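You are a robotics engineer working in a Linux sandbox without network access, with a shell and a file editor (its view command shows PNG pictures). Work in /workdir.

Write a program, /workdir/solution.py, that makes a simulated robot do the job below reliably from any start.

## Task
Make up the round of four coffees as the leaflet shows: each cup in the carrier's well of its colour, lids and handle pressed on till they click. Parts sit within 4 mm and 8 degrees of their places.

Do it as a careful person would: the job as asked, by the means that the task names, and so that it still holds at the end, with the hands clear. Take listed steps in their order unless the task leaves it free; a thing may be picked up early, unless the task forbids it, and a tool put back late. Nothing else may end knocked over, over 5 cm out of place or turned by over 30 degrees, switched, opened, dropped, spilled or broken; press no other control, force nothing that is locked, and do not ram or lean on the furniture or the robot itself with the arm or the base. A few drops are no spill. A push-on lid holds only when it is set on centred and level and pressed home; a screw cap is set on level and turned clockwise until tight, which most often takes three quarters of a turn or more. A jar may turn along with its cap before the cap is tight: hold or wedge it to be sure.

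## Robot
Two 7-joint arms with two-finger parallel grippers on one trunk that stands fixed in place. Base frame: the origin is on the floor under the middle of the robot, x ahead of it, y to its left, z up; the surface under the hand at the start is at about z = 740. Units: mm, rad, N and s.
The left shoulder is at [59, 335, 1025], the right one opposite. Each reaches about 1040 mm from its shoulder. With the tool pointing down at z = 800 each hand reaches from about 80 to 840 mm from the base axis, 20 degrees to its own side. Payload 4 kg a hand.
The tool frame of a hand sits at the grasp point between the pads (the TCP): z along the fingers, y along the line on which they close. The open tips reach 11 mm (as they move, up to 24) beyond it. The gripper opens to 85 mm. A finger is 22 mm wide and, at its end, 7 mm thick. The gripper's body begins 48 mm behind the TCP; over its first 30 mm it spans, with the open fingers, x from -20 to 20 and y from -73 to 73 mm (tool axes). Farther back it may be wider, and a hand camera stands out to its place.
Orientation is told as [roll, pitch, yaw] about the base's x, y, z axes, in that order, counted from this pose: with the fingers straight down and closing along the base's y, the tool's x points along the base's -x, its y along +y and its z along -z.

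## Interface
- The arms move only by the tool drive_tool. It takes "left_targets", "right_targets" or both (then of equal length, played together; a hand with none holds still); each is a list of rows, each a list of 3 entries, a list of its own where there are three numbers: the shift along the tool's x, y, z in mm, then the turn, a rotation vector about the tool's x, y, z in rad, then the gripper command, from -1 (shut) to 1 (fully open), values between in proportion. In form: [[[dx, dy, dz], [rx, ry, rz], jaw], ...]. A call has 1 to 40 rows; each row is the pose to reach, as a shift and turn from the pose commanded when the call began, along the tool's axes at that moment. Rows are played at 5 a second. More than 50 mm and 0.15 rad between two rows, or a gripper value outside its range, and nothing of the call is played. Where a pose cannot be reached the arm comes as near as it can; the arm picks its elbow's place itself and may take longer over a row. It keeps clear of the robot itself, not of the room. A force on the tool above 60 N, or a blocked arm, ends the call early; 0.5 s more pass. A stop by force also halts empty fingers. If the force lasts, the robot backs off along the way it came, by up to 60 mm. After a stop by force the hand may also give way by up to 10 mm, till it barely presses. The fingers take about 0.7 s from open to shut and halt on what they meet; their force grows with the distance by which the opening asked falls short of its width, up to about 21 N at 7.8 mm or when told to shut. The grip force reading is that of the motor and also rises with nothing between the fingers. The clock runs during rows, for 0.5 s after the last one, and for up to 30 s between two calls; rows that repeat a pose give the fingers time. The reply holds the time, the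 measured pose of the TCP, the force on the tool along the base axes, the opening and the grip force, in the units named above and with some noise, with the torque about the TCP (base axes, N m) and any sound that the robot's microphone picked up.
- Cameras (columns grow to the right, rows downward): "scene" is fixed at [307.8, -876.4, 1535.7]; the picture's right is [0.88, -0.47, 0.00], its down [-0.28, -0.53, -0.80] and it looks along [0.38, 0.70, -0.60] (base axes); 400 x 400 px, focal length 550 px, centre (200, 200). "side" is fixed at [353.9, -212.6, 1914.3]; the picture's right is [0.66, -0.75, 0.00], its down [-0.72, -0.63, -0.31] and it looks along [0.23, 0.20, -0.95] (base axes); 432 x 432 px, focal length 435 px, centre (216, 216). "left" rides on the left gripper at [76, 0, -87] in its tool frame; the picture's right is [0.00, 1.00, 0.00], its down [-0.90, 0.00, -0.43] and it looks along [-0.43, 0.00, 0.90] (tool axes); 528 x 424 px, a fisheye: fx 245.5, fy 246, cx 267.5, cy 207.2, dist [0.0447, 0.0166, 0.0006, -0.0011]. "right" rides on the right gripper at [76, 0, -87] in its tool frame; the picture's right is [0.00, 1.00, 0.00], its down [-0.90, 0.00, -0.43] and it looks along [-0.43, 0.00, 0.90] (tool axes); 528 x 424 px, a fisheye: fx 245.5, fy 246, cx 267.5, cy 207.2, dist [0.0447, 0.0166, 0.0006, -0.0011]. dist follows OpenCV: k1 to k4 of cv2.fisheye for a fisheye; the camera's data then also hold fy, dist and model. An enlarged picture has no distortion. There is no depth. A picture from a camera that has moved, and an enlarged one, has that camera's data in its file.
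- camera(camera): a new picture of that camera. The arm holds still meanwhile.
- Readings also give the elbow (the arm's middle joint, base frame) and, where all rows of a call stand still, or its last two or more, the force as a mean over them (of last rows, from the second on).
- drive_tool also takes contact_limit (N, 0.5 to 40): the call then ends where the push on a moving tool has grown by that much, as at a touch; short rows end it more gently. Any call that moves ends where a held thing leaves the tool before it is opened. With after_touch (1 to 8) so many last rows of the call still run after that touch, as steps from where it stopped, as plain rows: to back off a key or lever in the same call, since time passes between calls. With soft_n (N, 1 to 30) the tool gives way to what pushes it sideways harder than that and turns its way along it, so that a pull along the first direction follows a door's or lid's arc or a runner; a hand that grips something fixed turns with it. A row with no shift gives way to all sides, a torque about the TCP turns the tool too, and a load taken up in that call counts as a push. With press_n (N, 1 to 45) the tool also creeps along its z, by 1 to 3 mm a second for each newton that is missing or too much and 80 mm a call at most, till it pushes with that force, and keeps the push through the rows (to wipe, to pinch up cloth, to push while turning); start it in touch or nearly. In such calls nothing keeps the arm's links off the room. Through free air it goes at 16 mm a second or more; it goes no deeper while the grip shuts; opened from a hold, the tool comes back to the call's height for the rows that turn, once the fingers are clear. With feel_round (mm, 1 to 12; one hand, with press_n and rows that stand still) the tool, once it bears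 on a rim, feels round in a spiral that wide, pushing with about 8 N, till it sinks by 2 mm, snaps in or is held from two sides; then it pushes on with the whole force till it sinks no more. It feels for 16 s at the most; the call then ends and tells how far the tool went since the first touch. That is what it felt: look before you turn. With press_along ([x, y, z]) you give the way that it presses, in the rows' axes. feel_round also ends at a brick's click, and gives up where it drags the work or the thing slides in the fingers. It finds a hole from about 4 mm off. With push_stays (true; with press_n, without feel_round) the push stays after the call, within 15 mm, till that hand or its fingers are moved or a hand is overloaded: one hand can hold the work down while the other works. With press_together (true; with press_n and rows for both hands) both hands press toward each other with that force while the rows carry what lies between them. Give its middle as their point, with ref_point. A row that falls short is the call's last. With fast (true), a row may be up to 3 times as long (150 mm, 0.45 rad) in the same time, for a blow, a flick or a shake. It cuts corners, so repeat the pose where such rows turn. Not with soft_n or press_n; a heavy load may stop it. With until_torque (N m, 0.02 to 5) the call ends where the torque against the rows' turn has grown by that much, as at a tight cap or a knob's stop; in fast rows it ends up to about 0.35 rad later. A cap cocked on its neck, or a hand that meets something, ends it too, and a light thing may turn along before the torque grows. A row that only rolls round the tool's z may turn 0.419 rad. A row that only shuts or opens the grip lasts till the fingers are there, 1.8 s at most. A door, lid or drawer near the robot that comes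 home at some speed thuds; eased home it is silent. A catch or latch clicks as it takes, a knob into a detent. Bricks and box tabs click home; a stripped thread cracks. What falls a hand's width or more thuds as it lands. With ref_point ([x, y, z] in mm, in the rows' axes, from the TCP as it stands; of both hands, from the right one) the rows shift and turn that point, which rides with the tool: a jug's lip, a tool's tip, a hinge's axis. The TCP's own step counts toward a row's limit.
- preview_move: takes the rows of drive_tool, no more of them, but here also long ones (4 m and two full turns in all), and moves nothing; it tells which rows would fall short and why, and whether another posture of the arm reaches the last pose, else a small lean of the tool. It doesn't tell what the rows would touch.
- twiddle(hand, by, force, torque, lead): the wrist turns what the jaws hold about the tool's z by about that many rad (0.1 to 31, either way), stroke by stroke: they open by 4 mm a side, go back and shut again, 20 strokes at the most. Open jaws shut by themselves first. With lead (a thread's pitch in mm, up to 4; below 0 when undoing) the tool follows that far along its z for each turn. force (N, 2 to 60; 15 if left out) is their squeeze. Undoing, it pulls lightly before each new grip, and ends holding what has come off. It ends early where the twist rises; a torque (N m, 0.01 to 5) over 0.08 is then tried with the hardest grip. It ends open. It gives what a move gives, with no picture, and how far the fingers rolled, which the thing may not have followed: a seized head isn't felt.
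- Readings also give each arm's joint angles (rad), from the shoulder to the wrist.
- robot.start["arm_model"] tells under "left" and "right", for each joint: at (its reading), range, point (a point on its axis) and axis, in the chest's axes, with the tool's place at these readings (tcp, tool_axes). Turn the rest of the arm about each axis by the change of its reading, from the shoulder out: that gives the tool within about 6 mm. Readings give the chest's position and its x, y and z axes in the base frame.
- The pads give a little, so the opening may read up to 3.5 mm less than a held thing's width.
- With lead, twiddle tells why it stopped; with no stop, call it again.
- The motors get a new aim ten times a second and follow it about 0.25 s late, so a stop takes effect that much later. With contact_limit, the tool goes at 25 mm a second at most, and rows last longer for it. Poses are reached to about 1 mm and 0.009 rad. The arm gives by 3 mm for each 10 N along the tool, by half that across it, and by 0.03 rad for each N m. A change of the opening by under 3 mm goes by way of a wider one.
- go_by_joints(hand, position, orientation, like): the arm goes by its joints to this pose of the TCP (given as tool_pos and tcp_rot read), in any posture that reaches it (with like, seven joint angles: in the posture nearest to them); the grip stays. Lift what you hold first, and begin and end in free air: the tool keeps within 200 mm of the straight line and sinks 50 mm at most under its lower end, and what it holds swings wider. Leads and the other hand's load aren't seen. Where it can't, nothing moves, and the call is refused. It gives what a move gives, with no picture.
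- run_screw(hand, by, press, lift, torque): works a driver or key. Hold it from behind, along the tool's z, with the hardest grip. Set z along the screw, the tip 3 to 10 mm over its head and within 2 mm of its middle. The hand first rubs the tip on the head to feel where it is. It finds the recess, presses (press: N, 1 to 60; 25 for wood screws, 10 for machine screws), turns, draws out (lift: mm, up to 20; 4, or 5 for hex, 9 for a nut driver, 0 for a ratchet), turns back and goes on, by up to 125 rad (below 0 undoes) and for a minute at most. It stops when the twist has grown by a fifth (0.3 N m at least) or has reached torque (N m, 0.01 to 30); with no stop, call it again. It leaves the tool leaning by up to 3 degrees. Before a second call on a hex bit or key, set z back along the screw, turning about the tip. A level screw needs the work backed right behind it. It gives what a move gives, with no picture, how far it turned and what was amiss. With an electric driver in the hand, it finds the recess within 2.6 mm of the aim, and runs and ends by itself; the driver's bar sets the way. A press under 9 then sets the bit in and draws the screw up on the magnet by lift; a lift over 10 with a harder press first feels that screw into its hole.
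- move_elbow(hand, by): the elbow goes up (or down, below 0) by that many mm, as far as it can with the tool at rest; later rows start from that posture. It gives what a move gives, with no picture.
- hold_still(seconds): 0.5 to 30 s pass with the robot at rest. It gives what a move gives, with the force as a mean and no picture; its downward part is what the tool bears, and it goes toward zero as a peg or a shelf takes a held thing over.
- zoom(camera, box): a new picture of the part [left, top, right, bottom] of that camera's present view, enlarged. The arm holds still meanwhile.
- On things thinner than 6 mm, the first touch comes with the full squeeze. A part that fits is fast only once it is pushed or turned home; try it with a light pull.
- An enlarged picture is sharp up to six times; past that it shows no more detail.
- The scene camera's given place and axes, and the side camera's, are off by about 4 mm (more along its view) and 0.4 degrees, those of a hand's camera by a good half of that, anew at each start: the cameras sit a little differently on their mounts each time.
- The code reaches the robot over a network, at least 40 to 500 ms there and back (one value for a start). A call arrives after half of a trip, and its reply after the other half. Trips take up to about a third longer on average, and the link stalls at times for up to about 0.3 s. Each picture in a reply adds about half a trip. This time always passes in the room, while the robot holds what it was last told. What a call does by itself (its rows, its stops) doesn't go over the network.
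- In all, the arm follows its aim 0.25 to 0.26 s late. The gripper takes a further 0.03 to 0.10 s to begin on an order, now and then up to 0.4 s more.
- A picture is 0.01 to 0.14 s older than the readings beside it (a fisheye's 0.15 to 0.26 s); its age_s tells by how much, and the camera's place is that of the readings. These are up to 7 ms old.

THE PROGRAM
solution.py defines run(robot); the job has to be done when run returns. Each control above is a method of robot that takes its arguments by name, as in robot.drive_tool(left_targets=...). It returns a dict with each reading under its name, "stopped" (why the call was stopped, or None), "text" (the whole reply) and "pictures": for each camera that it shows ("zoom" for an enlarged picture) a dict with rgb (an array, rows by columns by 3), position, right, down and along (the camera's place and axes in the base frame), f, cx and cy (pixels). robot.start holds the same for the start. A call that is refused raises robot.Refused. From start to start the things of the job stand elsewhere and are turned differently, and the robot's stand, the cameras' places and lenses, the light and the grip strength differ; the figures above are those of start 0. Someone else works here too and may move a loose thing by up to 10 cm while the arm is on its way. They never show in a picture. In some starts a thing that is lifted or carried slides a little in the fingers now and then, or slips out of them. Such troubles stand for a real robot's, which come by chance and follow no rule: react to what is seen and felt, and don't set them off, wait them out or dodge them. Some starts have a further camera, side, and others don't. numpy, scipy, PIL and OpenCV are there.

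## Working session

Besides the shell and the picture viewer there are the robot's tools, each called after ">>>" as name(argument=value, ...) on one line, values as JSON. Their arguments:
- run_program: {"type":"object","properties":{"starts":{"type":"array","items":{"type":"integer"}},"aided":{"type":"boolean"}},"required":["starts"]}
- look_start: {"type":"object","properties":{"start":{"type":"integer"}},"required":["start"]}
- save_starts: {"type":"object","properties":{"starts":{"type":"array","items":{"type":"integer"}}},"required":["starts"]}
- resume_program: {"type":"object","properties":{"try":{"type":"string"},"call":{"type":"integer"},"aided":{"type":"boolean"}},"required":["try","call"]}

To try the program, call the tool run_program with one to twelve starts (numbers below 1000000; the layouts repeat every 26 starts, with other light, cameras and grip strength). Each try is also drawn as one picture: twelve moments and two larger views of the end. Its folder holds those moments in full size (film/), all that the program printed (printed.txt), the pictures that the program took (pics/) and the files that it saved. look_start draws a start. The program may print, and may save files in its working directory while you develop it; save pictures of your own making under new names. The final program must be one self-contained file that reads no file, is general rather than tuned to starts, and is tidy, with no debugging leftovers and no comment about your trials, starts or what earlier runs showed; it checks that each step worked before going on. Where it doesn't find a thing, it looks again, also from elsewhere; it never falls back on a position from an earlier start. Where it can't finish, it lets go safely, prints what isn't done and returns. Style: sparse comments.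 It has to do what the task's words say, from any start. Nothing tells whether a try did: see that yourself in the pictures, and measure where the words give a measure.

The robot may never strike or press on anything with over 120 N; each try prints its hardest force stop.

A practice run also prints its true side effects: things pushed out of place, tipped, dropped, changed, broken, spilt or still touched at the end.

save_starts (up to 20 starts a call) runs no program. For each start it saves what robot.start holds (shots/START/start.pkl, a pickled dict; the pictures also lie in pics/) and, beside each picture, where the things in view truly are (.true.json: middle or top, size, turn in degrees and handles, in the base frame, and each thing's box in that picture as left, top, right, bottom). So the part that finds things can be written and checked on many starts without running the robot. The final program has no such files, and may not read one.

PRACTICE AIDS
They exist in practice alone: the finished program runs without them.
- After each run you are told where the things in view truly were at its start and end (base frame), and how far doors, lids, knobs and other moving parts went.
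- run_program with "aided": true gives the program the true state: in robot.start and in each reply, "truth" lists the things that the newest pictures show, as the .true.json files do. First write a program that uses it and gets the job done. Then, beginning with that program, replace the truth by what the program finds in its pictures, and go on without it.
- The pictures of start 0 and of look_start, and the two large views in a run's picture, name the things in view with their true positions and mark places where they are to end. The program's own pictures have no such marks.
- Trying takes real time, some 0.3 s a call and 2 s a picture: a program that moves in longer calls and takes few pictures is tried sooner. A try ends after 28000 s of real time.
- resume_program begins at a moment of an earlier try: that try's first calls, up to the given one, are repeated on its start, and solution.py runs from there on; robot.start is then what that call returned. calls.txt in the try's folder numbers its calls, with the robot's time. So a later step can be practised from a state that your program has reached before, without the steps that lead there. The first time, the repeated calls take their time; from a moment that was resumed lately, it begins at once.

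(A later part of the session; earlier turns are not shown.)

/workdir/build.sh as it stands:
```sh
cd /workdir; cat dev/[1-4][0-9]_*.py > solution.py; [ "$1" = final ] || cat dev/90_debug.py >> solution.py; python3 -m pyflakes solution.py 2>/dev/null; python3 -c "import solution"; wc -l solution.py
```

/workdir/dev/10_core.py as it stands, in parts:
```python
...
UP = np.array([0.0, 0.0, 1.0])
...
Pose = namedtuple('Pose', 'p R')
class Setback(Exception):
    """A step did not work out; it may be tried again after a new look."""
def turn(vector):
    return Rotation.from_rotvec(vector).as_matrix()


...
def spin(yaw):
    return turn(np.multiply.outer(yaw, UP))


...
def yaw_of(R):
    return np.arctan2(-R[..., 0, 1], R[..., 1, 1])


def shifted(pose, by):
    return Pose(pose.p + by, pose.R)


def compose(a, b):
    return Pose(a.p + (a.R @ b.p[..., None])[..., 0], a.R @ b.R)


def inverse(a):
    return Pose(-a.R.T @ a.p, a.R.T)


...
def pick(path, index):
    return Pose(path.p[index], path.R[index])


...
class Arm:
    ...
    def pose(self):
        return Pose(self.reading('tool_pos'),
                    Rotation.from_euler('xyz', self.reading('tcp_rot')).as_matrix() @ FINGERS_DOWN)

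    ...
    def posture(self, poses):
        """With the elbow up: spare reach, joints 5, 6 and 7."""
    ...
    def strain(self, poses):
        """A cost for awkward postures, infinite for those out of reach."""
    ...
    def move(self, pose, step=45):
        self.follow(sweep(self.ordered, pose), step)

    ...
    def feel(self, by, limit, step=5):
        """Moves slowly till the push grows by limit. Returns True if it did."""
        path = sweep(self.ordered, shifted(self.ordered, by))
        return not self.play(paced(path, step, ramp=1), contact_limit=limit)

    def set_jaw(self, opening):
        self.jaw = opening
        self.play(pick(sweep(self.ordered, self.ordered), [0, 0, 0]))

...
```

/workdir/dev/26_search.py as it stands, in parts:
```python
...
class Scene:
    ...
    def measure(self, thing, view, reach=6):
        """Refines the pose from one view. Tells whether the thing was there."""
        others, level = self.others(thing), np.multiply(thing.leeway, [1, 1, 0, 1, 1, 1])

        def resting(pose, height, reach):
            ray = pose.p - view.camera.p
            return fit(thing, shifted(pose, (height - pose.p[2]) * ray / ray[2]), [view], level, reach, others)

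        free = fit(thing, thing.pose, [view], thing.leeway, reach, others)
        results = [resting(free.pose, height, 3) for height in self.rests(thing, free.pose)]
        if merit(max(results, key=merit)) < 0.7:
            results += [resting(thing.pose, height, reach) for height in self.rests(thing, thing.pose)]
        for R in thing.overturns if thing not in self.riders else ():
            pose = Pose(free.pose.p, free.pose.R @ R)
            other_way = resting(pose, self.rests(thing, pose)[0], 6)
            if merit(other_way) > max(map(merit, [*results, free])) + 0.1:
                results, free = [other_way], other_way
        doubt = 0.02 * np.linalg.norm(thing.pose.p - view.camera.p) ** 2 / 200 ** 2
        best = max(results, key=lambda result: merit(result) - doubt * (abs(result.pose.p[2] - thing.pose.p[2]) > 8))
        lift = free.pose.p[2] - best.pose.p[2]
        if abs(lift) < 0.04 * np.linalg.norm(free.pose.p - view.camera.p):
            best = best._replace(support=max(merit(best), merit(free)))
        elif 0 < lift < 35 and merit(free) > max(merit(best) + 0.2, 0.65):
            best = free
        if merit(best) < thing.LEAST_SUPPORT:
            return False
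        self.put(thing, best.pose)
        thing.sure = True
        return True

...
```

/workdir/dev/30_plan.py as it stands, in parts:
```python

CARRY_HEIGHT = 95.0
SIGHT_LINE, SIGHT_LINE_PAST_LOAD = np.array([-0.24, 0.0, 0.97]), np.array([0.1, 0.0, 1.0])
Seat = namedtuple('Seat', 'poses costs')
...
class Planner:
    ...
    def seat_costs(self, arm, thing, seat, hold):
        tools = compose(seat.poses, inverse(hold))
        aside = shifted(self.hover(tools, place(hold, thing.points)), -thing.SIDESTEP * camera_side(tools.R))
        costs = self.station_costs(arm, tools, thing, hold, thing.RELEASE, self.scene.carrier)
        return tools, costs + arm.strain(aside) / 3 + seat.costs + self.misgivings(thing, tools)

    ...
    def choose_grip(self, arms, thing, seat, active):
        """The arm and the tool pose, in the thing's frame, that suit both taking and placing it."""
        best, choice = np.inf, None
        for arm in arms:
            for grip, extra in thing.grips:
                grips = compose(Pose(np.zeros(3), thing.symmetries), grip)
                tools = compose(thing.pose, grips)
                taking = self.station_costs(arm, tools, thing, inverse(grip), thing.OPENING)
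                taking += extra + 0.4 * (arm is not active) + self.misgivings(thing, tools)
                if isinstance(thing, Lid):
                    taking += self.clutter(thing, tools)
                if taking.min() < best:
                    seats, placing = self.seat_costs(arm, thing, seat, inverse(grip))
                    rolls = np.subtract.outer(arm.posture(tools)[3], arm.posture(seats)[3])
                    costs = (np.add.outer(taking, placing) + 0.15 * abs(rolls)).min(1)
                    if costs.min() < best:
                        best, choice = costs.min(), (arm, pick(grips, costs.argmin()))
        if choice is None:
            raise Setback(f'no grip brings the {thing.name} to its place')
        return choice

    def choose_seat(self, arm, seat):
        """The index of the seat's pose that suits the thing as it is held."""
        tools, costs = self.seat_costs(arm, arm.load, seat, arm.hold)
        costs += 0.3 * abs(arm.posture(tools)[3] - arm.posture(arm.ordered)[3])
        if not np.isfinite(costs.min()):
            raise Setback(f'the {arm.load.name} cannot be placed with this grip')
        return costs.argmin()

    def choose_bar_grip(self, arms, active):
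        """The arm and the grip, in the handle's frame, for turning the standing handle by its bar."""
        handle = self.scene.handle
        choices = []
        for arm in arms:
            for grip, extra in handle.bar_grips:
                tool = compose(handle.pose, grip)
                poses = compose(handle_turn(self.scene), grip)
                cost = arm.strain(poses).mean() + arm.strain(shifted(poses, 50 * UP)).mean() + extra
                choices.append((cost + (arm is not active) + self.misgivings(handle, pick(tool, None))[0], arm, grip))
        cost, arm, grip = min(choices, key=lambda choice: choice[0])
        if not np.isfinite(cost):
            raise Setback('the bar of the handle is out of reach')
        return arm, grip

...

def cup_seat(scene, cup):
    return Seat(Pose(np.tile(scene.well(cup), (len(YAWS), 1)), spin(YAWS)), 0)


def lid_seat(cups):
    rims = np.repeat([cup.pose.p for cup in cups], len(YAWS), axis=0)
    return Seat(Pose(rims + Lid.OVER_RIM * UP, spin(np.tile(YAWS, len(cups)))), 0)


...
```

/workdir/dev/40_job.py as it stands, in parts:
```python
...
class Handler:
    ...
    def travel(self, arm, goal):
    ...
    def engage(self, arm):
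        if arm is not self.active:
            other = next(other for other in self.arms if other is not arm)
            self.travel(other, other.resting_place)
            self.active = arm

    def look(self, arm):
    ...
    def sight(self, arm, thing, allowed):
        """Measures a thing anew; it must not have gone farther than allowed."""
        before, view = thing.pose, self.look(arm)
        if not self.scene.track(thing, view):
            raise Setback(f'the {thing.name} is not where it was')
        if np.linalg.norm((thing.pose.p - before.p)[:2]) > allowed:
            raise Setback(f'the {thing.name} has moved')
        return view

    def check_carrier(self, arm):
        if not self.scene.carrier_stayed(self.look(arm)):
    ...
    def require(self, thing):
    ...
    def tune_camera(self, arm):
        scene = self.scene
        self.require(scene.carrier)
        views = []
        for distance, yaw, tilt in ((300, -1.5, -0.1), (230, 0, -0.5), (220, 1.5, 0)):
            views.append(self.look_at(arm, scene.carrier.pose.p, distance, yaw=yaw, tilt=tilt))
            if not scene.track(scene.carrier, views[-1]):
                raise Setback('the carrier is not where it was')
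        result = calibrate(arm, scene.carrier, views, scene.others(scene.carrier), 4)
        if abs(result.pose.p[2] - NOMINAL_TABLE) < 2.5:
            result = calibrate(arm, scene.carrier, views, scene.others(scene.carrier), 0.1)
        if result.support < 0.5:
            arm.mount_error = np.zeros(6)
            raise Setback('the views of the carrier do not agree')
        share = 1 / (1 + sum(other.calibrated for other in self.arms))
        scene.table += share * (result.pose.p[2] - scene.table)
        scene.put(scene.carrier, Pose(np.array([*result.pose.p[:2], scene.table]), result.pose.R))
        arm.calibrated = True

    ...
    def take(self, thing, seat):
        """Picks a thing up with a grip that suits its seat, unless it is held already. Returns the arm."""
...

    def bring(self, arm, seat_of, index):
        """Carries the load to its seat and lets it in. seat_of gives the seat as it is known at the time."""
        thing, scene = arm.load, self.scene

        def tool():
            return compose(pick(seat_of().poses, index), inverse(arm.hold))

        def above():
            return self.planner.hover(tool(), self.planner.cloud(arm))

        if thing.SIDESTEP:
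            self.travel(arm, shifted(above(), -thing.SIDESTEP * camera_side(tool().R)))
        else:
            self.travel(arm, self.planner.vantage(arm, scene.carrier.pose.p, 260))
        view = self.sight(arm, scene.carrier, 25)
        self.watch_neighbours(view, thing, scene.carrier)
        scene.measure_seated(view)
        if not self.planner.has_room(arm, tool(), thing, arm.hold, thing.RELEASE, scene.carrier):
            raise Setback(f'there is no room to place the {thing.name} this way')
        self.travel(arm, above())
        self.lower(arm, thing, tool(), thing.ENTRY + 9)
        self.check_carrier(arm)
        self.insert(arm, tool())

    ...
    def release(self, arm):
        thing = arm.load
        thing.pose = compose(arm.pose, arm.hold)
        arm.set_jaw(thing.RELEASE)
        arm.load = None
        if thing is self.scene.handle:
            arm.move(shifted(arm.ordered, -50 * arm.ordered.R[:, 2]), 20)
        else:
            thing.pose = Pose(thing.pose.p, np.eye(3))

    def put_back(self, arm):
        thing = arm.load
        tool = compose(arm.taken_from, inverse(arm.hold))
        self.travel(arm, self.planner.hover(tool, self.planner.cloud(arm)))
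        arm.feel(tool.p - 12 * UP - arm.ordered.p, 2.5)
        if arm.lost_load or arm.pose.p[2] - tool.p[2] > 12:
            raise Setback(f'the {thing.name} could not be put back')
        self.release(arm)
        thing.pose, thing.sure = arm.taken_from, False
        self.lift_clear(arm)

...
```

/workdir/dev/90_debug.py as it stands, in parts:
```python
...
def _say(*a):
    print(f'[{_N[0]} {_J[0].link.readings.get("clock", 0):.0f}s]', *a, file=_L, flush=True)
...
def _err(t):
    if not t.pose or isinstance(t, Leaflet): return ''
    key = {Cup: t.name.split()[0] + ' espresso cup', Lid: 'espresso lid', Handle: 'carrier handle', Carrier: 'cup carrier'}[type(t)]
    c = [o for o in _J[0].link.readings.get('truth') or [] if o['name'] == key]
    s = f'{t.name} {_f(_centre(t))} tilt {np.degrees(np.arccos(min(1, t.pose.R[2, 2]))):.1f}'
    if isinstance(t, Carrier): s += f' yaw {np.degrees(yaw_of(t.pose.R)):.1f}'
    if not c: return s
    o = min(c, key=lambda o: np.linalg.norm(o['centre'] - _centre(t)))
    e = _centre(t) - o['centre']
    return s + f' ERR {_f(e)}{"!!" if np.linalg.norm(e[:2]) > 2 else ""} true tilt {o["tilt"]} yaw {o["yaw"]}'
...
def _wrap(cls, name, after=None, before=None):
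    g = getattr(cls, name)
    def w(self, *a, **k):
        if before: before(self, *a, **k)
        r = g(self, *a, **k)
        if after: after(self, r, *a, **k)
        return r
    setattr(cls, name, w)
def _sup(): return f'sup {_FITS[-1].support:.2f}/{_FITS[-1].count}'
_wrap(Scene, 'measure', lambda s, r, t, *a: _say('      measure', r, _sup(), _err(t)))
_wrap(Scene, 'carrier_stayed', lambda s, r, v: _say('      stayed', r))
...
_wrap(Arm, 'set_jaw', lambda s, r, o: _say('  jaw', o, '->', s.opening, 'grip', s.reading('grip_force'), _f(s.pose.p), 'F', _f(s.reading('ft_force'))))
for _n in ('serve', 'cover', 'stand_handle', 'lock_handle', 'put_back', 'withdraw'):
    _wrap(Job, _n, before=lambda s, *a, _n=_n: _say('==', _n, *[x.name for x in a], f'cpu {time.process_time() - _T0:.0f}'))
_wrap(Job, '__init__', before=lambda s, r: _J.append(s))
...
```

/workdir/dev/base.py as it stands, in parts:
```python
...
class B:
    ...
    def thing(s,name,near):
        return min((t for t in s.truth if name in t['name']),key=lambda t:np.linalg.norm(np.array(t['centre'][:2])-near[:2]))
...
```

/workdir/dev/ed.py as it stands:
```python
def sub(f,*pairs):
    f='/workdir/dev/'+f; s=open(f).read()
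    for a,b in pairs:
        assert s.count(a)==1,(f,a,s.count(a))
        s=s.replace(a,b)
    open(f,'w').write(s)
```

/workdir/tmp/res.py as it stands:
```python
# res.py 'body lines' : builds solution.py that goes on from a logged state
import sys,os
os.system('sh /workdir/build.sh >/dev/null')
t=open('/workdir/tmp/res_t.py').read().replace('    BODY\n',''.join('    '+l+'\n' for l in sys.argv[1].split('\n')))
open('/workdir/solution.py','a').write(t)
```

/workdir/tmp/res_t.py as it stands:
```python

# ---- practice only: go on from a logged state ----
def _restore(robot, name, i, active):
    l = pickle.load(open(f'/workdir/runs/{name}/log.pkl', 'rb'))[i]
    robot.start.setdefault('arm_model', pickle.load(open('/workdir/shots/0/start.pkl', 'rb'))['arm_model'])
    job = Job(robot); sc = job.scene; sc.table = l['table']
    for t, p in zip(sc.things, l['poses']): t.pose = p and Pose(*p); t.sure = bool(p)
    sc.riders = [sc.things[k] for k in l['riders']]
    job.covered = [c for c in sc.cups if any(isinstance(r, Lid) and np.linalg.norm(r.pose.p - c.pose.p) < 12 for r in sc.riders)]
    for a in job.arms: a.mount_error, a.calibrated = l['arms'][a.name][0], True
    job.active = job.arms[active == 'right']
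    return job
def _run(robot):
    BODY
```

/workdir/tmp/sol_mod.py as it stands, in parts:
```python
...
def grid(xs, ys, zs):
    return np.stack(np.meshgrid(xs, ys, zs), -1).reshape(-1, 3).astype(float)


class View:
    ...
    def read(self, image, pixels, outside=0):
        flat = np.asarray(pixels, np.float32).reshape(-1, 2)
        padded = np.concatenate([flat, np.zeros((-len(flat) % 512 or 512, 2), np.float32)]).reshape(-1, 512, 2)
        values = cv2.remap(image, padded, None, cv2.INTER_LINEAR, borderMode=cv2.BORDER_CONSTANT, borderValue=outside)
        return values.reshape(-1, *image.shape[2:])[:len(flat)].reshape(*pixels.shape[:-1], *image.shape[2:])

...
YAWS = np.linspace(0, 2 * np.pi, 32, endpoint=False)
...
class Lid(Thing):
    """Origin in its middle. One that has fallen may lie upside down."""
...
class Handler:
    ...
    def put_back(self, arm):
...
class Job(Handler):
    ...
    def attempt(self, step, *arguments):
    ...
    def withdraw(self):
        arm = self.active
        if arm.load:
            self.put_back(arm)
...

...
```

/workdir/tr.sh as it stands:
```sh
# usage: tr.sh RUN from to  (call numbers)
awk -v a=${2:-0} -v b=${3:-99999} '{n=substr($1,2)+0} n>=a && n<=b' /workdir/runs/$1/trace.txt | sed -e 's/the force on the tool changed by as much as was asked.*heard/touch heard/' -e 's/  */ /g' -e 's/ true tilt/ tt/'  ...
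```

```bash
cd /workdir && export PYTHONPATH=dev:tmp:$PYTHONPATH OMP_NUM_THREADS=1 OPENBLAS_NUM_THREADS=1; python3 - <<'E'
from ed import sub
sub('26_search.py',("max(map(merit, [*results, free])) + 0.1:","max(map(merit, [*results, free])) + 0.1 * upturned(pose):"))
sub('10_core.py',("""def compose(a, b):""","""def backed(tool, by):
    return shifted(tool, -by * tool.R[..., 2])


def upturned(pose):
    return pose.R[2, 2] < -0.7


def compose(a, b):"""))
sub('30_plan.py',("""                grips = compose(Pose(np.zeros(3), thing.symmetries), grip)
                tools = compose(thing.pose, grips)
""","""                if upturned(thing.pose):
                    grip = compose(Pose(np.zeros(3), thing.overturns[0]), grip)
                grips = compose(Pose(np.zeros(3), thing.symmetries), grip)
                tools = compose(thing.pose, grips)
"""),
("""    def choose_bar_grip(self""","""    def choose_meeting(self, giver, taker, seat):
        \"\"\"The pose in which a lid is held out with its top to the taker, and the taker's grip, across the giver's.\"\"\"
        lid, held = giver.load, inverse(giver.hold)
        grip, _ = min(lid.grips, key=lambda entry: entry[1] + self.seat_costs(taker, lid, seat, inverse(entry[0]))[1].min())
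        facings = [spin(taker.side * yaw) @ turn([0, lean, 0]) @ spin(YAWS[::2])
                   for yaw in (1.1, 1.57, 2.0) for lean in (1.0, 1.57, 2.1)]
        spots, R = grid((450, 550, 650), (-100, 0, 100), (1000, 1100)), np.concatenate(facings)
        meetings = Pose(np.repeat(spots, len(R), 0), np.tile(R, (len(spots), 1, 1)))
        choices = []
        for yaw in yaw_of(held.R) + np.array([-np.pi, np.pi]) / 2:
            across = compose(Pose(np.zeros(3), spin(yaw)), grip)
            costs = 0
            for arm, tools in ((giver, compose(meetings, held)), (taker, compose(meetings, across))):
                costs += arm.strain(tools) + arm.strain(backed(tools, STAND_OFF)) + tools.R[:, 2, 1] ** 4
                costs += (arm.posture(tools)[3] / 2) ** 2
            choices.append((costs.min(), pick(meetings, costs.argmin()), across))
        cost, meeting, grip = min(choices, key=lambda choice: choice[0])
        if not np.isfinite(cost):
            raise Setback('the hands cannot meet')
        return meeting, grip

    def choose_bar_grip(self"""),
("CARRY_HEIGHT = 95.0","CARRY_HEIGHT, STAND_OFF = 95.0, 90.0"),
("""def cup_seat(scene, cup):""","""def table_seat(thing, pose):
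    return Seat(compose(pose, Pose(np.zeros(3), thing.symmetries)), 0)


def cup_seat(scene, cup):"""))
sub('40_job.py',("""            other = next(other for other in self.arms if other is not arm)
            self.travel(other, other.resting_place)
            self.active = arm
""","""            self.travel(self.active, self.active.resting_place)
            self.active = arm
"""),
("""            raise Setback(f'the {thing.name} has moved')
""","""            raise Setback(f'the {thing.name} has moved')
        if upturned(thing.pose) != upturned(before):
            raise Setback(f'the {thing.name} lies the other way up')
"""),
("""    def bring(self, arm, seat_of, index):""","""    def hand_over(self, giver, seat):
        \"\"\"Passes a lid that is held upside down to the other hand, which then has it the right way up.\"\"\"
        lid, taker = giver.load, next(arm for arm in self.arms if arm is not giver)
        meeting, grip = self.planner.choose_meeting(giver, taker, seat)
        taker.jaw, empty = lid.OPENING, taker
        self.travel(giver, compose(meeting, inverse(giver.hold)))
        lid.pose = compose(giver.pose, giver.hold)
        tool = compose(lid.pose, grip)
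        try:
            self.travel(taker, backed(tool, STAND_OFF))
            if taker.feel(tool.p - taker.ordered.p, 3):
                raise Setback('the hands did not meet as they should')
            self.grip(taker, lid, tool)
            taker.load, taker.hold, taker.setbacks = lid, compose(inverse(taker.pose), lid.pose), 0
            taker.taken_from = Pose(giver.taken_from.p, np.eye(3))
            giver.load, empty, self.active = None, giver, taker
        finally:
            empty.set_jaw(lid.OPENING)
            empty.move(backed(empty.ordered, STAND_OFF), 15)
            self.travel(empty, empty.resting_place)

    def bring(self, arm, seat_of, index):"""),
("arm.move(shifted(arm.ordered, -50 * arm.ordered.R[:, 2]), 20)","arm.move(backed(arm.ordered, 50), 20)"),
("""        tool = compose(arm.taken_from, inverse(arm.hold))
""","""        seat = table_seat(thing, arm.taken_from)
        tool = compose(pick(seat.poses, self.planner.choose_seat(arm, seat)), inverse(arm.hold))
"""),
("""        self.require(scene.carrier)
        arm = self.take(lid, lid_seat(open_cups))
""","""        self.require(scene.carrier)
        self.require(lid)
        lying = self.active.taken_from if self.active.load else lid.pose
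        if upturned(lying):
            self.hand_over(self.take(lid, table_seat(lid, lying)), lid_seat(open_cups))
        arm = self.take(lid, lid_seat(open_cups))
"""))
sub('90_debug.py',("'put_back', 'withdraw'):","'put_back', 'withdraw', 'hand_over'):"),("*[x.name for x in a]","*[getattr(x, 'name', '') for x in a]"))
s=open('tmp/res_t.py').read()
s=s.replace("    sc.riders =","    if int(name[:3]) < 35:\n        for t in sc.lids: t.pose = t.pose and compose(t.pose, Pose(7.8 * UP, np.eye(3)))\n    sc.riders =")
open('tmp/res_t.py','w').write(s)
E
W=150 sh tr.sh 028_start6 300 333 | grep -v "measure False"; sed -n '305,325p' runs/028_start6/calls.txt | cut -c1-100
```

```text
[301 402s] at right (711 -36 860) yaw (157) tilt (8) j (0.4 1.1 -0.1 0.6 0.2 1.3 -0.9)
[305 406s] pic 54 right
[305 406s] hold sup 0.82/77 (-4.7 -0.1 23.7) open 57.1 lid (712.3 -36.9 818.9) tilt 0.6 ERR (-1.7 1.1 -3.1)!! tt 1 yaw -72.0
[305 406s] stayed True
[311 412s]  row 6 (right hand): touch  (711.1 -36.2 822.5) F (0.4 -0.9 1.4) open 57.1
[311 412s] inserted (-0.0 -0.2 3.8)
[312 414s]  stopped: None heard: snap (712.9 -35.7 816.6) F (-2.9 -1.8 13.1) open 57.1
[312 414s] pressed True (712.9 -35.7 816.6) F (-2.9 -1.8 13.1)
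[313 416s] jaw 70.0 -> 70.0 grip 0.0 (713.1 -35.9 816.5) F (0.2 0.1 0.0)
[313 416s] == cover cpu 34
[316 419s] at right (664 -134 1027) yaw (-162) tilt (14) j (0.1 0.7 -0.3 1.1 0.2 1.2 -0.1)
[318 421s] pic 55 right
[318 421s] measure True sup 0.52/103 lid (688.1 -296.5 748.0) tilt 0.0 ERR (0.1 -3.5 0.0)!! tt 180 yaw 72.0
[318 421s] find lid True (688.1 -296.5 740.0)
[320 423s] at right (687 -298 853) yaw (-124) tilt (17) j (-0.4 0.9 -0.6 1.3 0.3 0.9 0.8)
[322 424s] pic 56 right
[322 424s] measure True sup 0.56/86 lid (688.4 -293.5 748.0) tilt 0.0 ERR (0.4 -0.5 0.0) tt 180 yaw 72.0
[322 424s] measure True sup 0.61/163 handle (551.1 -183.4 748.0) tilt 90.0 ERR (0.1 0.6 0.0) tt 90 yaw 13.0
[326 431s] pic 57 right
[326 431s] measure True sup 0.45/101 lid (687.3 -292.5 753.8) tilt 0.0 ERR (-0.7 0.5 5.8) tt 180 yaw 72.0
[332 437s] jaw 0 -> 56.9 grip 29.2 (685.8 -294.0 768.4) F (0.2 0.3 0.7)
305 405.7 s camera
306 406.8 s drive_tool
307 407.8 s drive_tool
308 408.5 s drive_tool
309 409.3 s drive_tool
310 410.1 s drive_tool
311 411.9 s drive_tool
312 413.9 s drive_tool
313 415.7 s drive_tool
314 417.3 s drive_tool
315 417.4 s preview_move
316 419.3 s drive_tool
317 420.6 s hold_still
318 420.7 s camera
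319 421.2 s preview_move
320 423.2 s drive_tool
321 424.4 s hold_still
322 424.5 s camera
323 425.7 s drive_tool
324 429.9 s drive_tool
325 431.2 s hold_still
```

```bash
cd /workdir && python3 tmp/res.py "job = _restore(robot, '028_start6', 55, 'right')
for l in job.scene.lids: l.sure = l in job.scene.riders
job.attempt(job.cover)
job.withdraw()" && python3 -m pyflakes solution.py
```

```text
python3.13: No module named pyflakes
```

>>> resume_program(try="028_start6", call=313, aided=true)

```text
start 6: the program crashed; ended at 451 s after 38 calls; force stops 0; side effects: round lid2 is still touched; picture: runs/035_start6/film.png
truly, at the start (base frame, mm): cup carrier middle [665.0, 10.0, 755.0], turned -90.0 degrees; red espresso cup middle [804.0, 66.0, 767.0], turned -132.0 degrees; green espresso cup middle [492.0, 121.0, 767.0], turned -56.0 degrees; blue espresso cup middle [545.0, 294.0, 767.0], turned 95.0 degrees; yellow espresso cup middle [646.0, 322.0, 785.0], turned 33.0 degrees; espresso lid middle [499.0, -36.0, 748.0], turned -73.0 degrees; espresso lid middle [509.0, -329.0, 748.0], turned 32.0 degrees; espresso lid middle [673.0, -207.0, 748.0], turned -9.0 degrees; espresso lid middle [934.0, -261.0, 748.0], turned -168.0 degrees; carrier handle middle [551.0, -184.0, 748.0], turned 13.0 degrees
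truly, at the end (base frame, mm): cup carrier middle [729.0, -9.0, 755.0], turned -120.0 degrees; red espresso cup middle [791.0, 9.0, 774.0], turned -140.0 degrees; green espresso cup middle [745.0, -72.0, 774.0], turned -112.0 degrees; blue espresso cup middle [712.0, 53.0, 774.0], turned 51.0 degrees; yellow espresso cup middle [667.0, -26.0, 774.0], turned -30.0 degrees; espresso lid middle [502.0, -37.0, 748.0], turned -72.0 degrees; espresso lid middle [509.0, -329.0, 748.0], turned 32.0 degrees; espresso lid middle [468.0, -539.0, 1065.0], turned -89.0 degrees; espresso lid middle [766.0, -24.0, 772.0], turned 122.0 degrees; carrier handle middle [576.0, -197.0, 748.0], turned 13.0 degrees; ring burr middle [575.0, -825.0, 751.0], turned -90.0 degrees
Trying again: the lid cannot be placed with this grip.
Trying again: the lid cannot be placed with this grip.
Trying again: the lid cannot be placed with this grip.
Trying again: the right hand finds no free way.
Trying again: the lid cannot be placed with this grip.
Trying again: the lid cannot be placed with this grip.
Traceback (most recent call last):
  File "solution.py", line 1632, in run
    _run(robot)
    ~~~~^^^^^^^
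  File "solution.py", line 1656, in _run
    job.attempt(job.cover)
    ~~~~~~~~~~~^^^^^^^^^^^
  File "solution.py", line 1516, in attempt
    self.recover()
    ~~~~~~~~~~~~^^
  File "solution.py", line 1418, in recover
    self.put_back(arm)
    ~~~~~~~~~~~~~^^^^^
  File "solution.py", line 1607, in w
    r = g(self, *a, **k)
  File "solution.py", line 1396, in put_back
    tool = compose(pick(seat.poses, self.planner.choose_seat(arm, seat)), inverse(arm.hold))
                   ~~~~^^^^^^^^^^^^^^^^^^^^^^^^^^^^^^^^^^^^^^^^^^^^^^^^^
  File "solution.py", line 91, in pick
    return Pose(path.p[index], path.R[index])
                ~~~~~~^^^^^^^
IndexError: index 31 is out of bounds for axis 0 with size 3
```

```bash
cd /workdir && W=170 sh tr.sh 035_start6 | grep -v "measure False" | head -50
```

```text
[0 413s] == cover cpu 0
[3 417s] at right (664 -134 1027) yaw (-162) tilt (14) j (0.1 0.7 -0.4 1.1 0.2 1.2 -0.1)
[5 418s] pic 0 right
[5 418s] measure True sup 0.84/87 lid (672.3 -207.3 747.8) tilt 0.0 ERR (-0.7 -0.3 -0.2) tt 0 yaw -9.0
[5 418s] find lid True (672.3 -207.3 747.8)
[7 421s] at right (671 -209 853) yaw (-124) tilt (17) j (-0.2 0.9 -0.6 1.4 0.3 0.8 0.7)
[9 422s] pic 1 right
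[9 422s] measure True sup 0.64/88 lid (672.6 -206.4 747.8) tilt 0.0 ERR (-0.4 0.6 -0.2) tt 0 yaw -9.0
[9 422s] measure True sup 0.80/210 carrier (728.6 -9.1 755.5) tilt 0.0 yaw -119.0 ERR (-0.4 -0.1 0.5) tt 0 yaw -120.0
[9 422s] find carrier True (728.6 -9.1 740.0)
[13 430s] pic 2 right
[13 430s] measure True sup 0.39/95 lid (672.7 -206.4 747.8) tilt 0.0 ERR (-0.3 0.6 -0.2) tt 0 yaw -9.0
[17 434s] jaw 0 -> 56.4 grip 29.7 (671.8 -209.0 762.7) F (-0.8 -0.2 1.0)
[20 439s] pic 3 right
[20 439s] hold sup 1.00/82 (-1.8 -0.4 14.7) open 56.4 lid (672.2 -206.1 845.2) tilt 0.0 ERR (0.2 0.9 0.2) tt 0 yaw -9.0
[20 439s] SETBACK the lid cannot be placed with this grip
[21 440s] == cover cpu 2
[21 440s] SETBACK the lid cannot be placed with this grip
[22 442s] == cover cpu 2
[22 442s] SETBACK the lid cannot be placed with this grip
[23 443s] == put_back right cpu 2
[24 443s] preview: (row 27: joint 4 at its end (1 is at the shoulder); short by 21.0 mm and 0.0 rad; no clear posture reaches the last pose from here)
[25 443s] preview: (row 23: joint 4 at its end (1 is at the shoulder); short by 8.0 mm and 0.0 rad; no clear posture reaches the last pose from here)
[26 443s] preview: (row 25: joint 4 at its end (1 is at the shoulder); short by 7.0 mm and 0.0 rad; no clear posture reaches the last pose from here)
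[27 443s] preview: (row 23: joint 4 at its end (1 is at the shoulder); short by 31.0 mm and 0.0 rad; no clear posture reaches the last pose from here)
[28 443s] preview: (row 19: joint 4 at its end (1 is at the shoulder); short by 7.0 mm and 0.0 rad; no clear posture reaches the last pose from here)
[30 447s] unwound right (-0.5 0.4 0.0 1.3 -0.0 1.5 0.1)
[31 447s] preview: (row 29: joint 4 at its end (1 is at the shoulder); short by 21.0 mm and 0.017 rad; no clear posture reaches the last pose from here)
[32 447s] preview: (row 27: joint 4 at its end (1 is at the shoulder); short by 16.0 mm and 0.017 rad; no clear posture reaches the last pose from here)
[33 447s] preview: (row 24: joint 4 at its end (1 is at the shoulder); short by 8.0 mm and 0.017 rad; no clear posture reaches the last pose from here)
[34 447s] preview: (row 26: joint 4 at its end (1 is at the shoulder); short by 20.0 mm and 0.017 rad; no clear posture reaches the last pose from here)
[35 447s] preview: (row 28: joint 4 at its end (1 is at the shoulder); short by 29.0 mm and 0.035 rad; no clear posture reaches the last pose from here)
[35 447s] SETBACK the right hand finds no free way
[36 449s] == cover cpu 3
[36 449s] SETBACK the lid cannot be placed with this grip
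[37 450s] == cover cpu 3
[37 450s] SETBACK the lid cannot be placed with this grip
[38 451s] == put_back right cpu 3
[38 451s] Traceback (most recent call last):
 File "solution.py", line 1632, in run
 _run(robot)
 ~~~~^^^^^^^
 File "solution.py", line 1656, in _run
 job.attempt(job.cover)
 ~~~~~~~~~~~^^^^^^^^^^^
 File "solution.py", line 1516, in attempt
 self.recover()
 ~~~~~~~~~~~~^^
 File "solution.py", line 1418, in recover
 self.put_back(arm)
```

View /workdir/runs/035_start6/film.png

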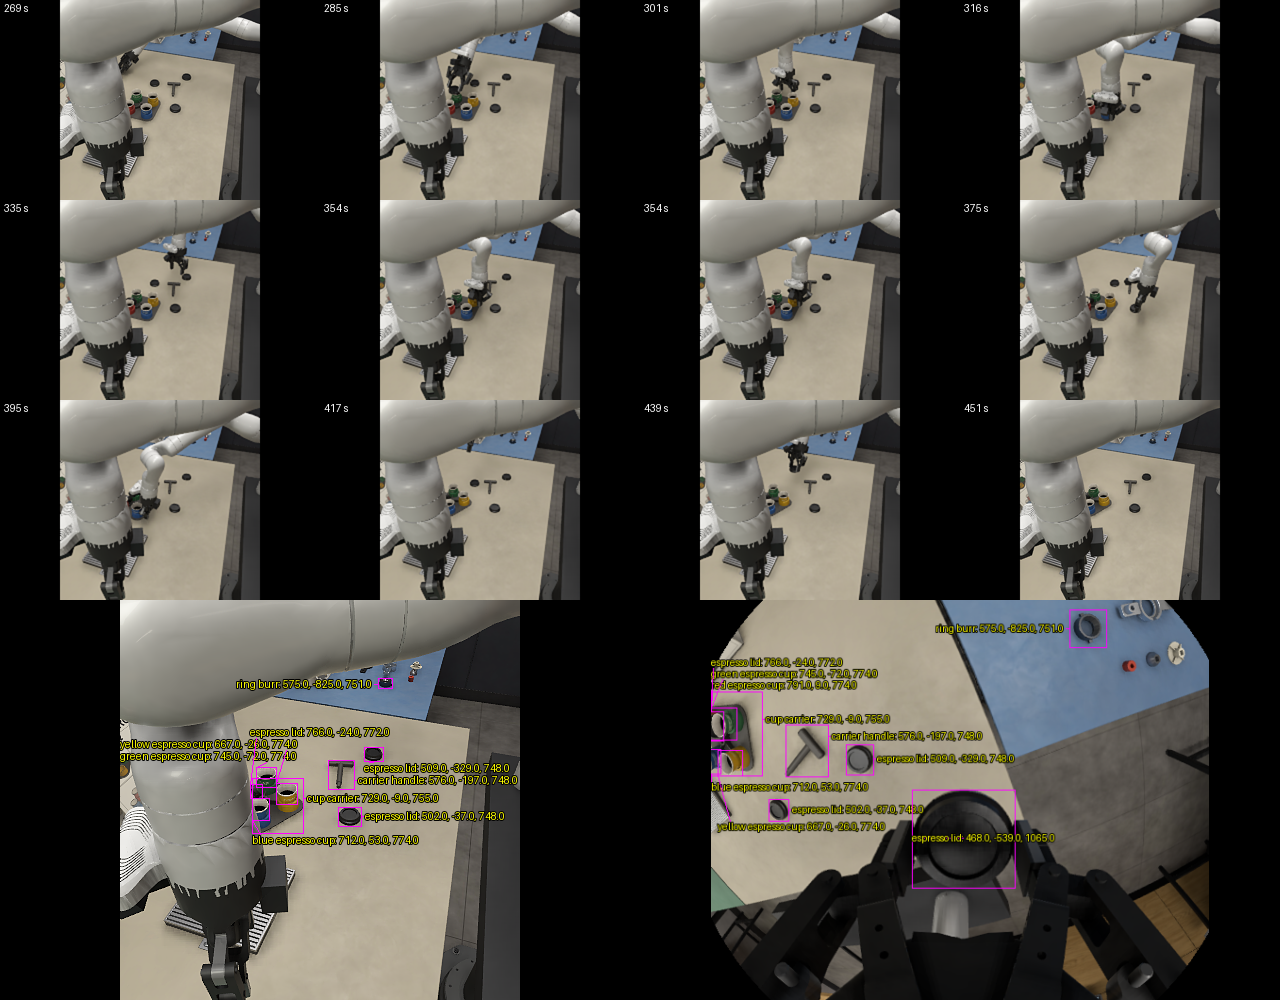

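```bash
cd /workdir && export PYTHONPATH=dev:tmp:$PYTHONPATH; python3 - <<'E'
from ed import sub
sub('30_plan.py',("    return Seat(compose(pose, Pose(np.zeros(3), thing.symmetries)), 0)","    return Seat(Pose(np.tile(pose.p, (len(thing.symmetries), 1)), pose.R @ thing.symmetries), 0)"))
sub('90_debug.py',("_wrap(Scene, 'measure', lambda s, r, t, *a: _say('      measure', r, _sup(), _err(t)))","_wrap(Scene, 'measure', lambda s, r, t, *a: _say('      measure', r, _sup(), _err(t)), lambda *a: _FITS.clear())"),
("def _sup(): return f'sup {_FITS[-1].support:.2f}/{_FITS[-1].count}'","def _sup(): b = max(_FITS[1:], key=merit); return f'sup {b.support:.2f}/{b.count}'"),
("np.arccos(min(1, t.pose.R[2, 2]))","np.arccos(np.clip(t.pose.R[2, 2], -1, 1))"))
E
for r in 028_start2 028_start38 028_start39 028_start41; do echo $r; grep -A8 -m1 "== cover" runs/$r/trace.txt | grep -E "cover|pic|at "; done
cat > tmp/flip.sh <<'E'
# flip.sh RUN PIC ACTIVE N : turns N lids upside down, then does the rest of the job
python3 /workdir/tmp/res.py "job = _restore(robot, '$1', $2, '$3')
sc = job.scene
for lid in sorted(sc.lids, key=lambda l: np.linalg.norm(l.pose.p))[$4]:
    arm = job.take(lid, table_seat(lid, lid.pose))
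    arm.hold = compose(arm.hold, Pose(np.zeros(3), Lid.overturns[0]))
    job.hand_over(arm, table_seat(lid, lid.pose if 0 else arm.taken_from))
    job.put_back(job.active)
_say('==== flipped')
while len(job.covered) < 4: job.attempt(job.cover)
job.withdraw()"
E
```

```text
028_start2
[183 314s] == cover cpu 31
[185 320s]   at left (470 540 1080) yaw (-157) tilt (0) j (-0.1 0.4 0.5 1.3 -0.2 1.5 0.2)
[187 324s]   at right (785 -327 852) yaw (-158) tilt (9) j (-0.1 1.1 -0.4 0.7 0.3 1.2 0.3)
[189 326s]   pic 37 right
[193 335s]   pic 38 right
028_start38
[189 307s] == cover cpu 29
[191 313s]   at left (470 540 1080) yaw (-157) tilt (0) j (0.0 0.4 0.8 1.3 -0.3 1.5 0.4)
[193 317s]   at right (888 -319 850) yaw (-158) tilt (26) j (-0.2 1.3 -0.8 0.5 0.7 1.1 0.3)
[195 318s]   pic 37 right
[199 326s]   pic 38 right
[207 339s]   pic 39 right
028_start39
[188 308s] == cover cpu 28
[190 314s]   at right (736 -482 850) yaw (-146) tilt (0) j (-0.4 1.2 -0.6 0.6 0.5 1.5 0.6)
[192 315s]   pic 37 right
[196 324s]   pic 38 right
028_start41
[193 268s] == cover cpu 31
[195 274s]   at left (470 540 1080) yaw (-157) tilt (0) j (-0.3 0.4 0.2 1.3 -0.1 1.5 0.2)
[197 277s]   at right (749 -458 846) yaw (-158) tilt (0) j (-0.3 1.2 -0.4 0.5 0.4 1.5 0.5)
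[199 278s]   pic 37 right
[203 285s]   pic 38 right
```

```bash
cd /workdir && sh tmp/flip.sh 028_start2 37 left :1
```

```text
(no output)
```

>>> resume_program(try="028_start2", call=183, aided=true)

```text
start 2: the program crashed; ended at 727 s after 254 calls; force stops 0; side effects: spilled 35 ml or g; round lid3 is still touched; something was spilt; picture: runs/036_start2/film.png
truly, at the start (base frame, mm): cup carrier middle [598.0, 7.0, 755.0], turned -90.0 degrees; red espresso cup middle [479.0, 148.0, 767.0], turned -17.0 degrees; green espresso cup middle [744.0, 101.0, 767.0], turned 105.0 degrees; blue espresso cup middle [437.0, 16.0, 767.0], turned -154.0 degrees; yellow espresso cup middle [506.0, 399.0, 767.0], turned 178.0 degrees; espresso lid middle [788.0, -326.0, 748.0], turned 104.0 degrees; espresso lid middle [530.0, -361.0, 748.0], turned -1.0 degrees; espresso lid middle [741.0, -131.0, 748.0], turned 175.0 degrees; espresso lid middle [613.0, -188.0, 748.0], turned 141.0 degrees; carrier handle middle [445.0, -182.0, 748.0], turned -22.0 degrees
truly, at the end (base frame, mm): cup carrier middle [599.0, 9.0, 755.0], turned -91.0 degrees; red espresso cup middle [644.0, 55.0, 774.0], turned -26.0 degrees; green espresso cup middle [644.0, -36.0, 774.0], turned 91.0 degrees; blue espresso cup middle [554.0, 56.0, 774.0], turned -142.0 degrees; yellow espresso cup middle [488.0, 397.0, 762.0], turned -157.0 degrees; espresso lid middle [644.0, 55.0, 803.0], turned 138.0 degrees; espresso lid middle [530.0, -361.0, 748.0], turned -1.0 degrees; espresso lid middle [740.0, -133.0, 748.0], turned -169.0 degrees; espresso lid middle [550.0, -37.0, 797.0], turned 169.0 degrees; carrier handle middle [445.0, -182.0, 748.0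], turned -22.0 degrees; leaflet middle [910.0, -3.0, 873.0], turned -93.0 degrees; ring burr middle [525.0, -825.0, 751.0], turned -90.0 degrees
Trying again: there was nothing under the lid.
Trying again: there was nothing under the lid.
Trying again: there was nothing under the lid.
Trying again: there was nothing under the lid.
Trying again: there was nothing under the lid.
Trying again: there was nothing under the lid.
Trying again: the lid cannot be placed with this grip.
Trying again: there was nothing under the lid.
Traceback (most recent call last):
  File "solution.py", line 1632, in run
    _run(robot)
    ~~~~^^^^^^^
  File "solution.py", line 1662, in _run
    while len(job.covered) < 4: job.attempt(job.cover)
                                ~~~~~~~~~~~^^^^^^^^^^^
  File "solution.py", line 1517, in attempt
    return step(*arguments)
  File "solution.py", line 1607, in w
    r = g(self, *a, **k)
  File "solution.py", line 1471, in cover
    self.bring(arm, lambda: lid_seat([cup]), index)
    ~~~~~~~~~~^^^^^^^^^^^^^^^^^^^^^^^^^^^^^^^^^^^^^
  File "solution.py", line 1358, in bring
    self.insert(arm, tool())
    ~~~~~~~~~~~^^^^^^^^^^^^^
  File "solution.py", line 1607, in w
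    r = g(self, *a, **k)
  File "solution.py", line 1370, in insert
    raise Setback(f'there was nothing under the {thing.name}')
<run_path>.Setback: there was nothing under the lid
```

```bash
cd /workdir && W=170 sh tr.sh 036_start2 | grep -v "measure False" | head -75; ls runs/036_start2 runs/036_start2/film; head -3 runs/036_start2/calls.txt
```

```text
[3 320s] at left (470 540 1080) yaw (-157) tilt (0) j (-0.1 0.4 0.5 1.3 -0.2 1.5 0.2)
[5 323s] at right (612 -187 850) yaw (112) tilt (0) j (0.2 0.8 -0.1 1.3 0.1 1.0 -1.5)
[7 325s] pic 0 right
[7 325s] measure True sup 0.96/107 lid (612.5 -187.7 747.8) tilt 0.0 ERR (-0.5 0.3 -0.2) tt 0 yaw 141.0
[7 325s] measure True sup 0.95/91 lid (740.8 -131.5 747.8) tilt 0.0 ERR (-0.2 -0.5 -0.2) tt 0 yaw 175.0
[7 325s] measure True sup 1.00/91 lid (529.6 -360.2 747.8) tilt 0.0 ERR (-0.4 0.8 -0.2) tt 0 yaw -1.0
[11 333s] pic 1 right
[11 333s] measure True sup 1.00/93 lid (612.8 -187.9 747.8) tilt 0.0 ERR (-0.2 0.1 -0.2) tt 0 yaw 141.0
[13 337s] jaw 0 -> 57.0 grip 42.8 (612.9 -187.7 760.1) F (-0.3 0.0 0.0)
[16 342s] pic 2 right
[16 342s] hold sup 0.81/70 (0.0 0.1 12.6) open 57.0 lid (612.9 -189.0 842.1) tilt 0.0 ERR (-0.1 -0.0 -0.9) tt 0 yaw 140.0
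[16 342s] == hand_over right cpu 1
[18 347s] at right (455 89 1000) yaw (115) tilt (90) j (-0.3 1.3 -1.1 1.5 -0.6 1.0 -0.3)
[20 353s] at left (426 201 1020) yaw (-65) tilt (78) j (-0.2 0.6 0.5 2.2 -1.3 1.7 -1.1)
[27 366s] jaw 0 -> 57.3 grip 43.5 (444.7 115.0 1001.5) F (0.0 -0.5 0.6)
[28 368s] jaw 73.0 -> 73.3 grip 0.1 (455.3 88.4 999.5) F (0.7 -0.2 -0.4)
[31 374s] at right (470 -540 1080) yaw (157) tilt (0) j (-1.0 0.5 -0.8 1.3 0.3 1.5 -0.2)
[31 374s] == put_back left cpu 2
[34 382s] at left (610 -187 858) yaw (169) tilt (17) j (0.9 1.1 0.4 0.7 -0.2 1.1 -0.6)
[35 387s]  row 21 (left hand): touch  (611.1 -187.2 765.0) F (-0.3 -0.4 0.8) open 57.3
[36 389s] jaw 70.0 -> 70.8 grip 0.1 (611.2 -187.2 765.0) F (-0.2 -0.6 0.0)
[37 391s] ==== flipped
[37 391s] == cover cpu 2
[39 397s] at left (470 540 1080) yaw (-157) tilt (0) j (-0.1 0.4 0.6 1.3 -0.2 1.5 0.3)
[41 400s] at right (785 -326 852) yaw (180) tilt (9) j (-0.2 1.2 -0.7 0.7 0.7 1.3 -0.2)
[43 402s] pic 3 right
[43 402s] measure True sup 1.00/90 lid (787.5 -325.9 747.8) tilt 0.0 ERR (-0.5 0.1 -0.2) tt 0 yaw 104.0
[43 402s] measure True sup 0.88/89 lid (742.0 -131.6 747.8) tilt 0.0 ERR (1.0 -0.6 -0.2) tt 0 yaw 175.0
[47 410s] pic 4 right
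[47 410s] measure True sup 0.96/97 lid (787.6 -325.9 747.8) tilt 0.0 ERR (-0.4 0.1 -0.2) tt 0 yaw 104.0
[52 418s] jaw 0 -> 57.6 grip 43.9 (786.7 -325.9 761.9) F (-0.1 0.4 1.8)
[55 423s] pic 5 right
[55 423s] hold sup 0.98/76 (-1.0 -0.3 14.1) open 57.6 lid (787.5 -325.6 841.4) tilt 0.0 ERR (0.5 0.4 -0.6) tt 0 yaw 104.0
[57 428s] at right (595 22 857) yaw (-146) tilt (8) j (0.2 1.0 -0.8 1.2 0.7 1.1 -0.4)
[59 430s] pic 6 right
[59 430s] hold sup 0.75/0 (-1.0 -0.3 14.1) open 57.6 lid (595.5 22.5 841.3) tilt 0.1 ERR (-0.5 0.5 -0.7) tt 0 yaw 137.0
[59 430s] measure True sup 0.71/260 carrier (598.6 9.7 755.5) tilt 0.0 yaw -90.5 ERR (-0.4 0.7 0.5) tt 0 yaw -91.0
[59 430s] measure True sup 0.86/90 lid (740.4 -130.9 747.8) tilt 0.0 ERR (-0.6 0.1 -0.2) tt 0 yaw 175.0
[59 430s] seated red cup (643.8 55.2 773.5) tilt 0.0 ERR (-0.2 0.2 -0.5) tt 0 yaw -26.0 off well (-0.9 0.2 0.0)
[59 430s] seated green cup (643.7 -36.9 773.5) tilt 0.0 ERR (-0.3 -0.9 -0.5) tt 0 yaw 91.0 off well (-0.3 -0.3 0.0)
[59 430s] seated blue cup (552.1 55.5 773.5) tilt 0.0 ERR (-1.9 -0.5 -0.5) tt 0 yaw -142.0 off well (-1.1 -0.4 0.0)
[59 430s] seated yellow cup (551.2 -34.7 773.5) tilt 0.0 ERR (63.2 -431.7 11.5)!! tt 82 yaw -157.0 off well (-1.2 1.0 0.0)
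[61 433s] at right (643 54 857) yaw (-146) tilt (8) j (0.3 1.1 -0.8 0.9 0.7 1.2 -0.3)
[65 438s] pic 7 right
[65 438s] hold sup 0.80/77 (-1.6 -0.4 14.7) open 57.6 lid (643.3 55.0 815.1) tilt 0.1 ERR (-0.7 0.0 -0.9) tt 0 yaw 137.0
[65 438s] stayed True
[68 443s]  row 6 (right hand): touch  (644.1 54.9 817.6) F (0.4 0.3 0.4) open 57.6
[68 443s] inserted (0.5 0.3 0.6)
[69 445s]  row 7 (right hand): touch heard: snap (644.3 55.3 816.7) F (0.0 -0.1 0.9) open 57.6
[70 446s] pressed True (644.0 54.9 816.7) F (-0.1 0.1 2.8)
[71 448s] jaw 70.0 -> 69.7 grip 0.1 (644.0 55.0 815.7) F (0.3 -0.8 0.9)
[71 448s] == cover cpu 4
[74 454s] at right (740 -130 852) yaw (124) tilt (9) j (0.3 1.2 -0.4 0.5 0.5 1.5 -1.4)
[76 456s] pic 8 right
[76 456s] measure True sup 0.98/93 lid (740.9 -131.1 747.8) tilt 0.0 ERR (-0.1 -0.1 -0.2) tt 0 yaw 175.0
[76 456s] measure True sup 0.95/93 lid (613.1 -187.3 747.8) tilt 180.0 ERR (0.1 0.7 -0.2) tt 180 yaw 51.0
[80 464s] pic 9 right
[80 464s] measure True sup 0.99/97 lid (741.4 -131.1 747.8) tilt 0.0 ERR (0.4 -0.1 -0.2) tt 0 yaw 175.0
[84 470s] jaw 0 -> 57.1 grip 43.1 (741.0 -129.9 761.8) F (-0.8 0.7 0.3)
[87 476s] pic 10 right
[87 476s] hold sup 0.97/75 (-0.7 0.0 14.1) open 57.1 lid (742.4 -131.3 842.9) tilt 0.0 ERR (0.4 -0.3 -0.1) tt 0 yaw 175.0
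[89 480s] at right (504 -3 857) yaw (146) tilt (9) j (0.4 0.8 -0.5 1.4 0.6 1.0 -1.7)
[91 481s] pic 11 right
[91 481s] hold sup 1.00/75 (-0.7 -0.2 13.9) open 57.1 lid (506.1 -4.4 843.6) tilt 0.5 ERR (0.1 -0.4 -0.4) tt 1 yaw -162.0
[91 481s] measure True sup 0.86/346 carrier (598.3 9.0 755.5) tilt 0.0 yaw -90.5 ERR (-0.7 0.0 0.5) tt 0 yaw -91.0
[91 481s] measure True sup 0.87/157 handle (444.4 -180.6 748.0) tilt 90.0 ERR (-0.6 1.4 0.0) tt 90 yaw -22.0
[91 481s] seated red cup (643.6 54.6 773.5) tilt 0.0 ERR (-0.4 -0.4 -0.5) tt 0 yaw -26.0 off well (-0.9 0.2 -0.0)
[91 481s] seated green cup (644.1 -36.7 773.5) tilt 0.0 ERR (0.1 -0.7 -0.5) tt 0 yaw 91.0 off well (0.4 0.5 0.0)
[91 481s] seated blue cup (553.9 56.0 773.5) tilt 0.0 ERR (-0.1 -0.0 -0.5) tt 0 yaw -142.0 off well (1.0 0.8 0.0)
[91 481s] seated yellow cup (551.0 -35.4 773.5) tilt 0.0 ERR (63.0 -432.4 11.5)!! tt 82 yaw -157.0 off well (-1.2 1.0 -0.0)
[93 484s] at right (550 -35 857) yaw (146) tilt (9) j (0.3 0.8 -0.5 1.4 0.6 1.1 -1.6)
[97 489s] pic 12 right
[97 489s] hold sup 0.87/75 (-0.6 -0.0 13.8) open 57.1 lid (550.8 -36.3 817.5) tilt 0.5 ERR (-0.2 -0.3 -0.5) tt 1 yaw -162.0
[97 489s] stayed True
[103 498s] SETBACK there was nothing under the lid
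runs/036_start2:
calls.txt
film
film.png
log.pkl
pics
printed.txt
solution.py
trace.txt

runs/036_start2/film:
00_0s.png
01_43s.png
02_69s.png
03_104s.png
04_132s.png
05_186s.png
06_232s.png
07_324s.png
08_402s.png
09_553s.png
10_651s.png
11_727s.png
1 0.8 s preview_move
2 6.5 s drive_tool
3 8.4 s drive_tool
```

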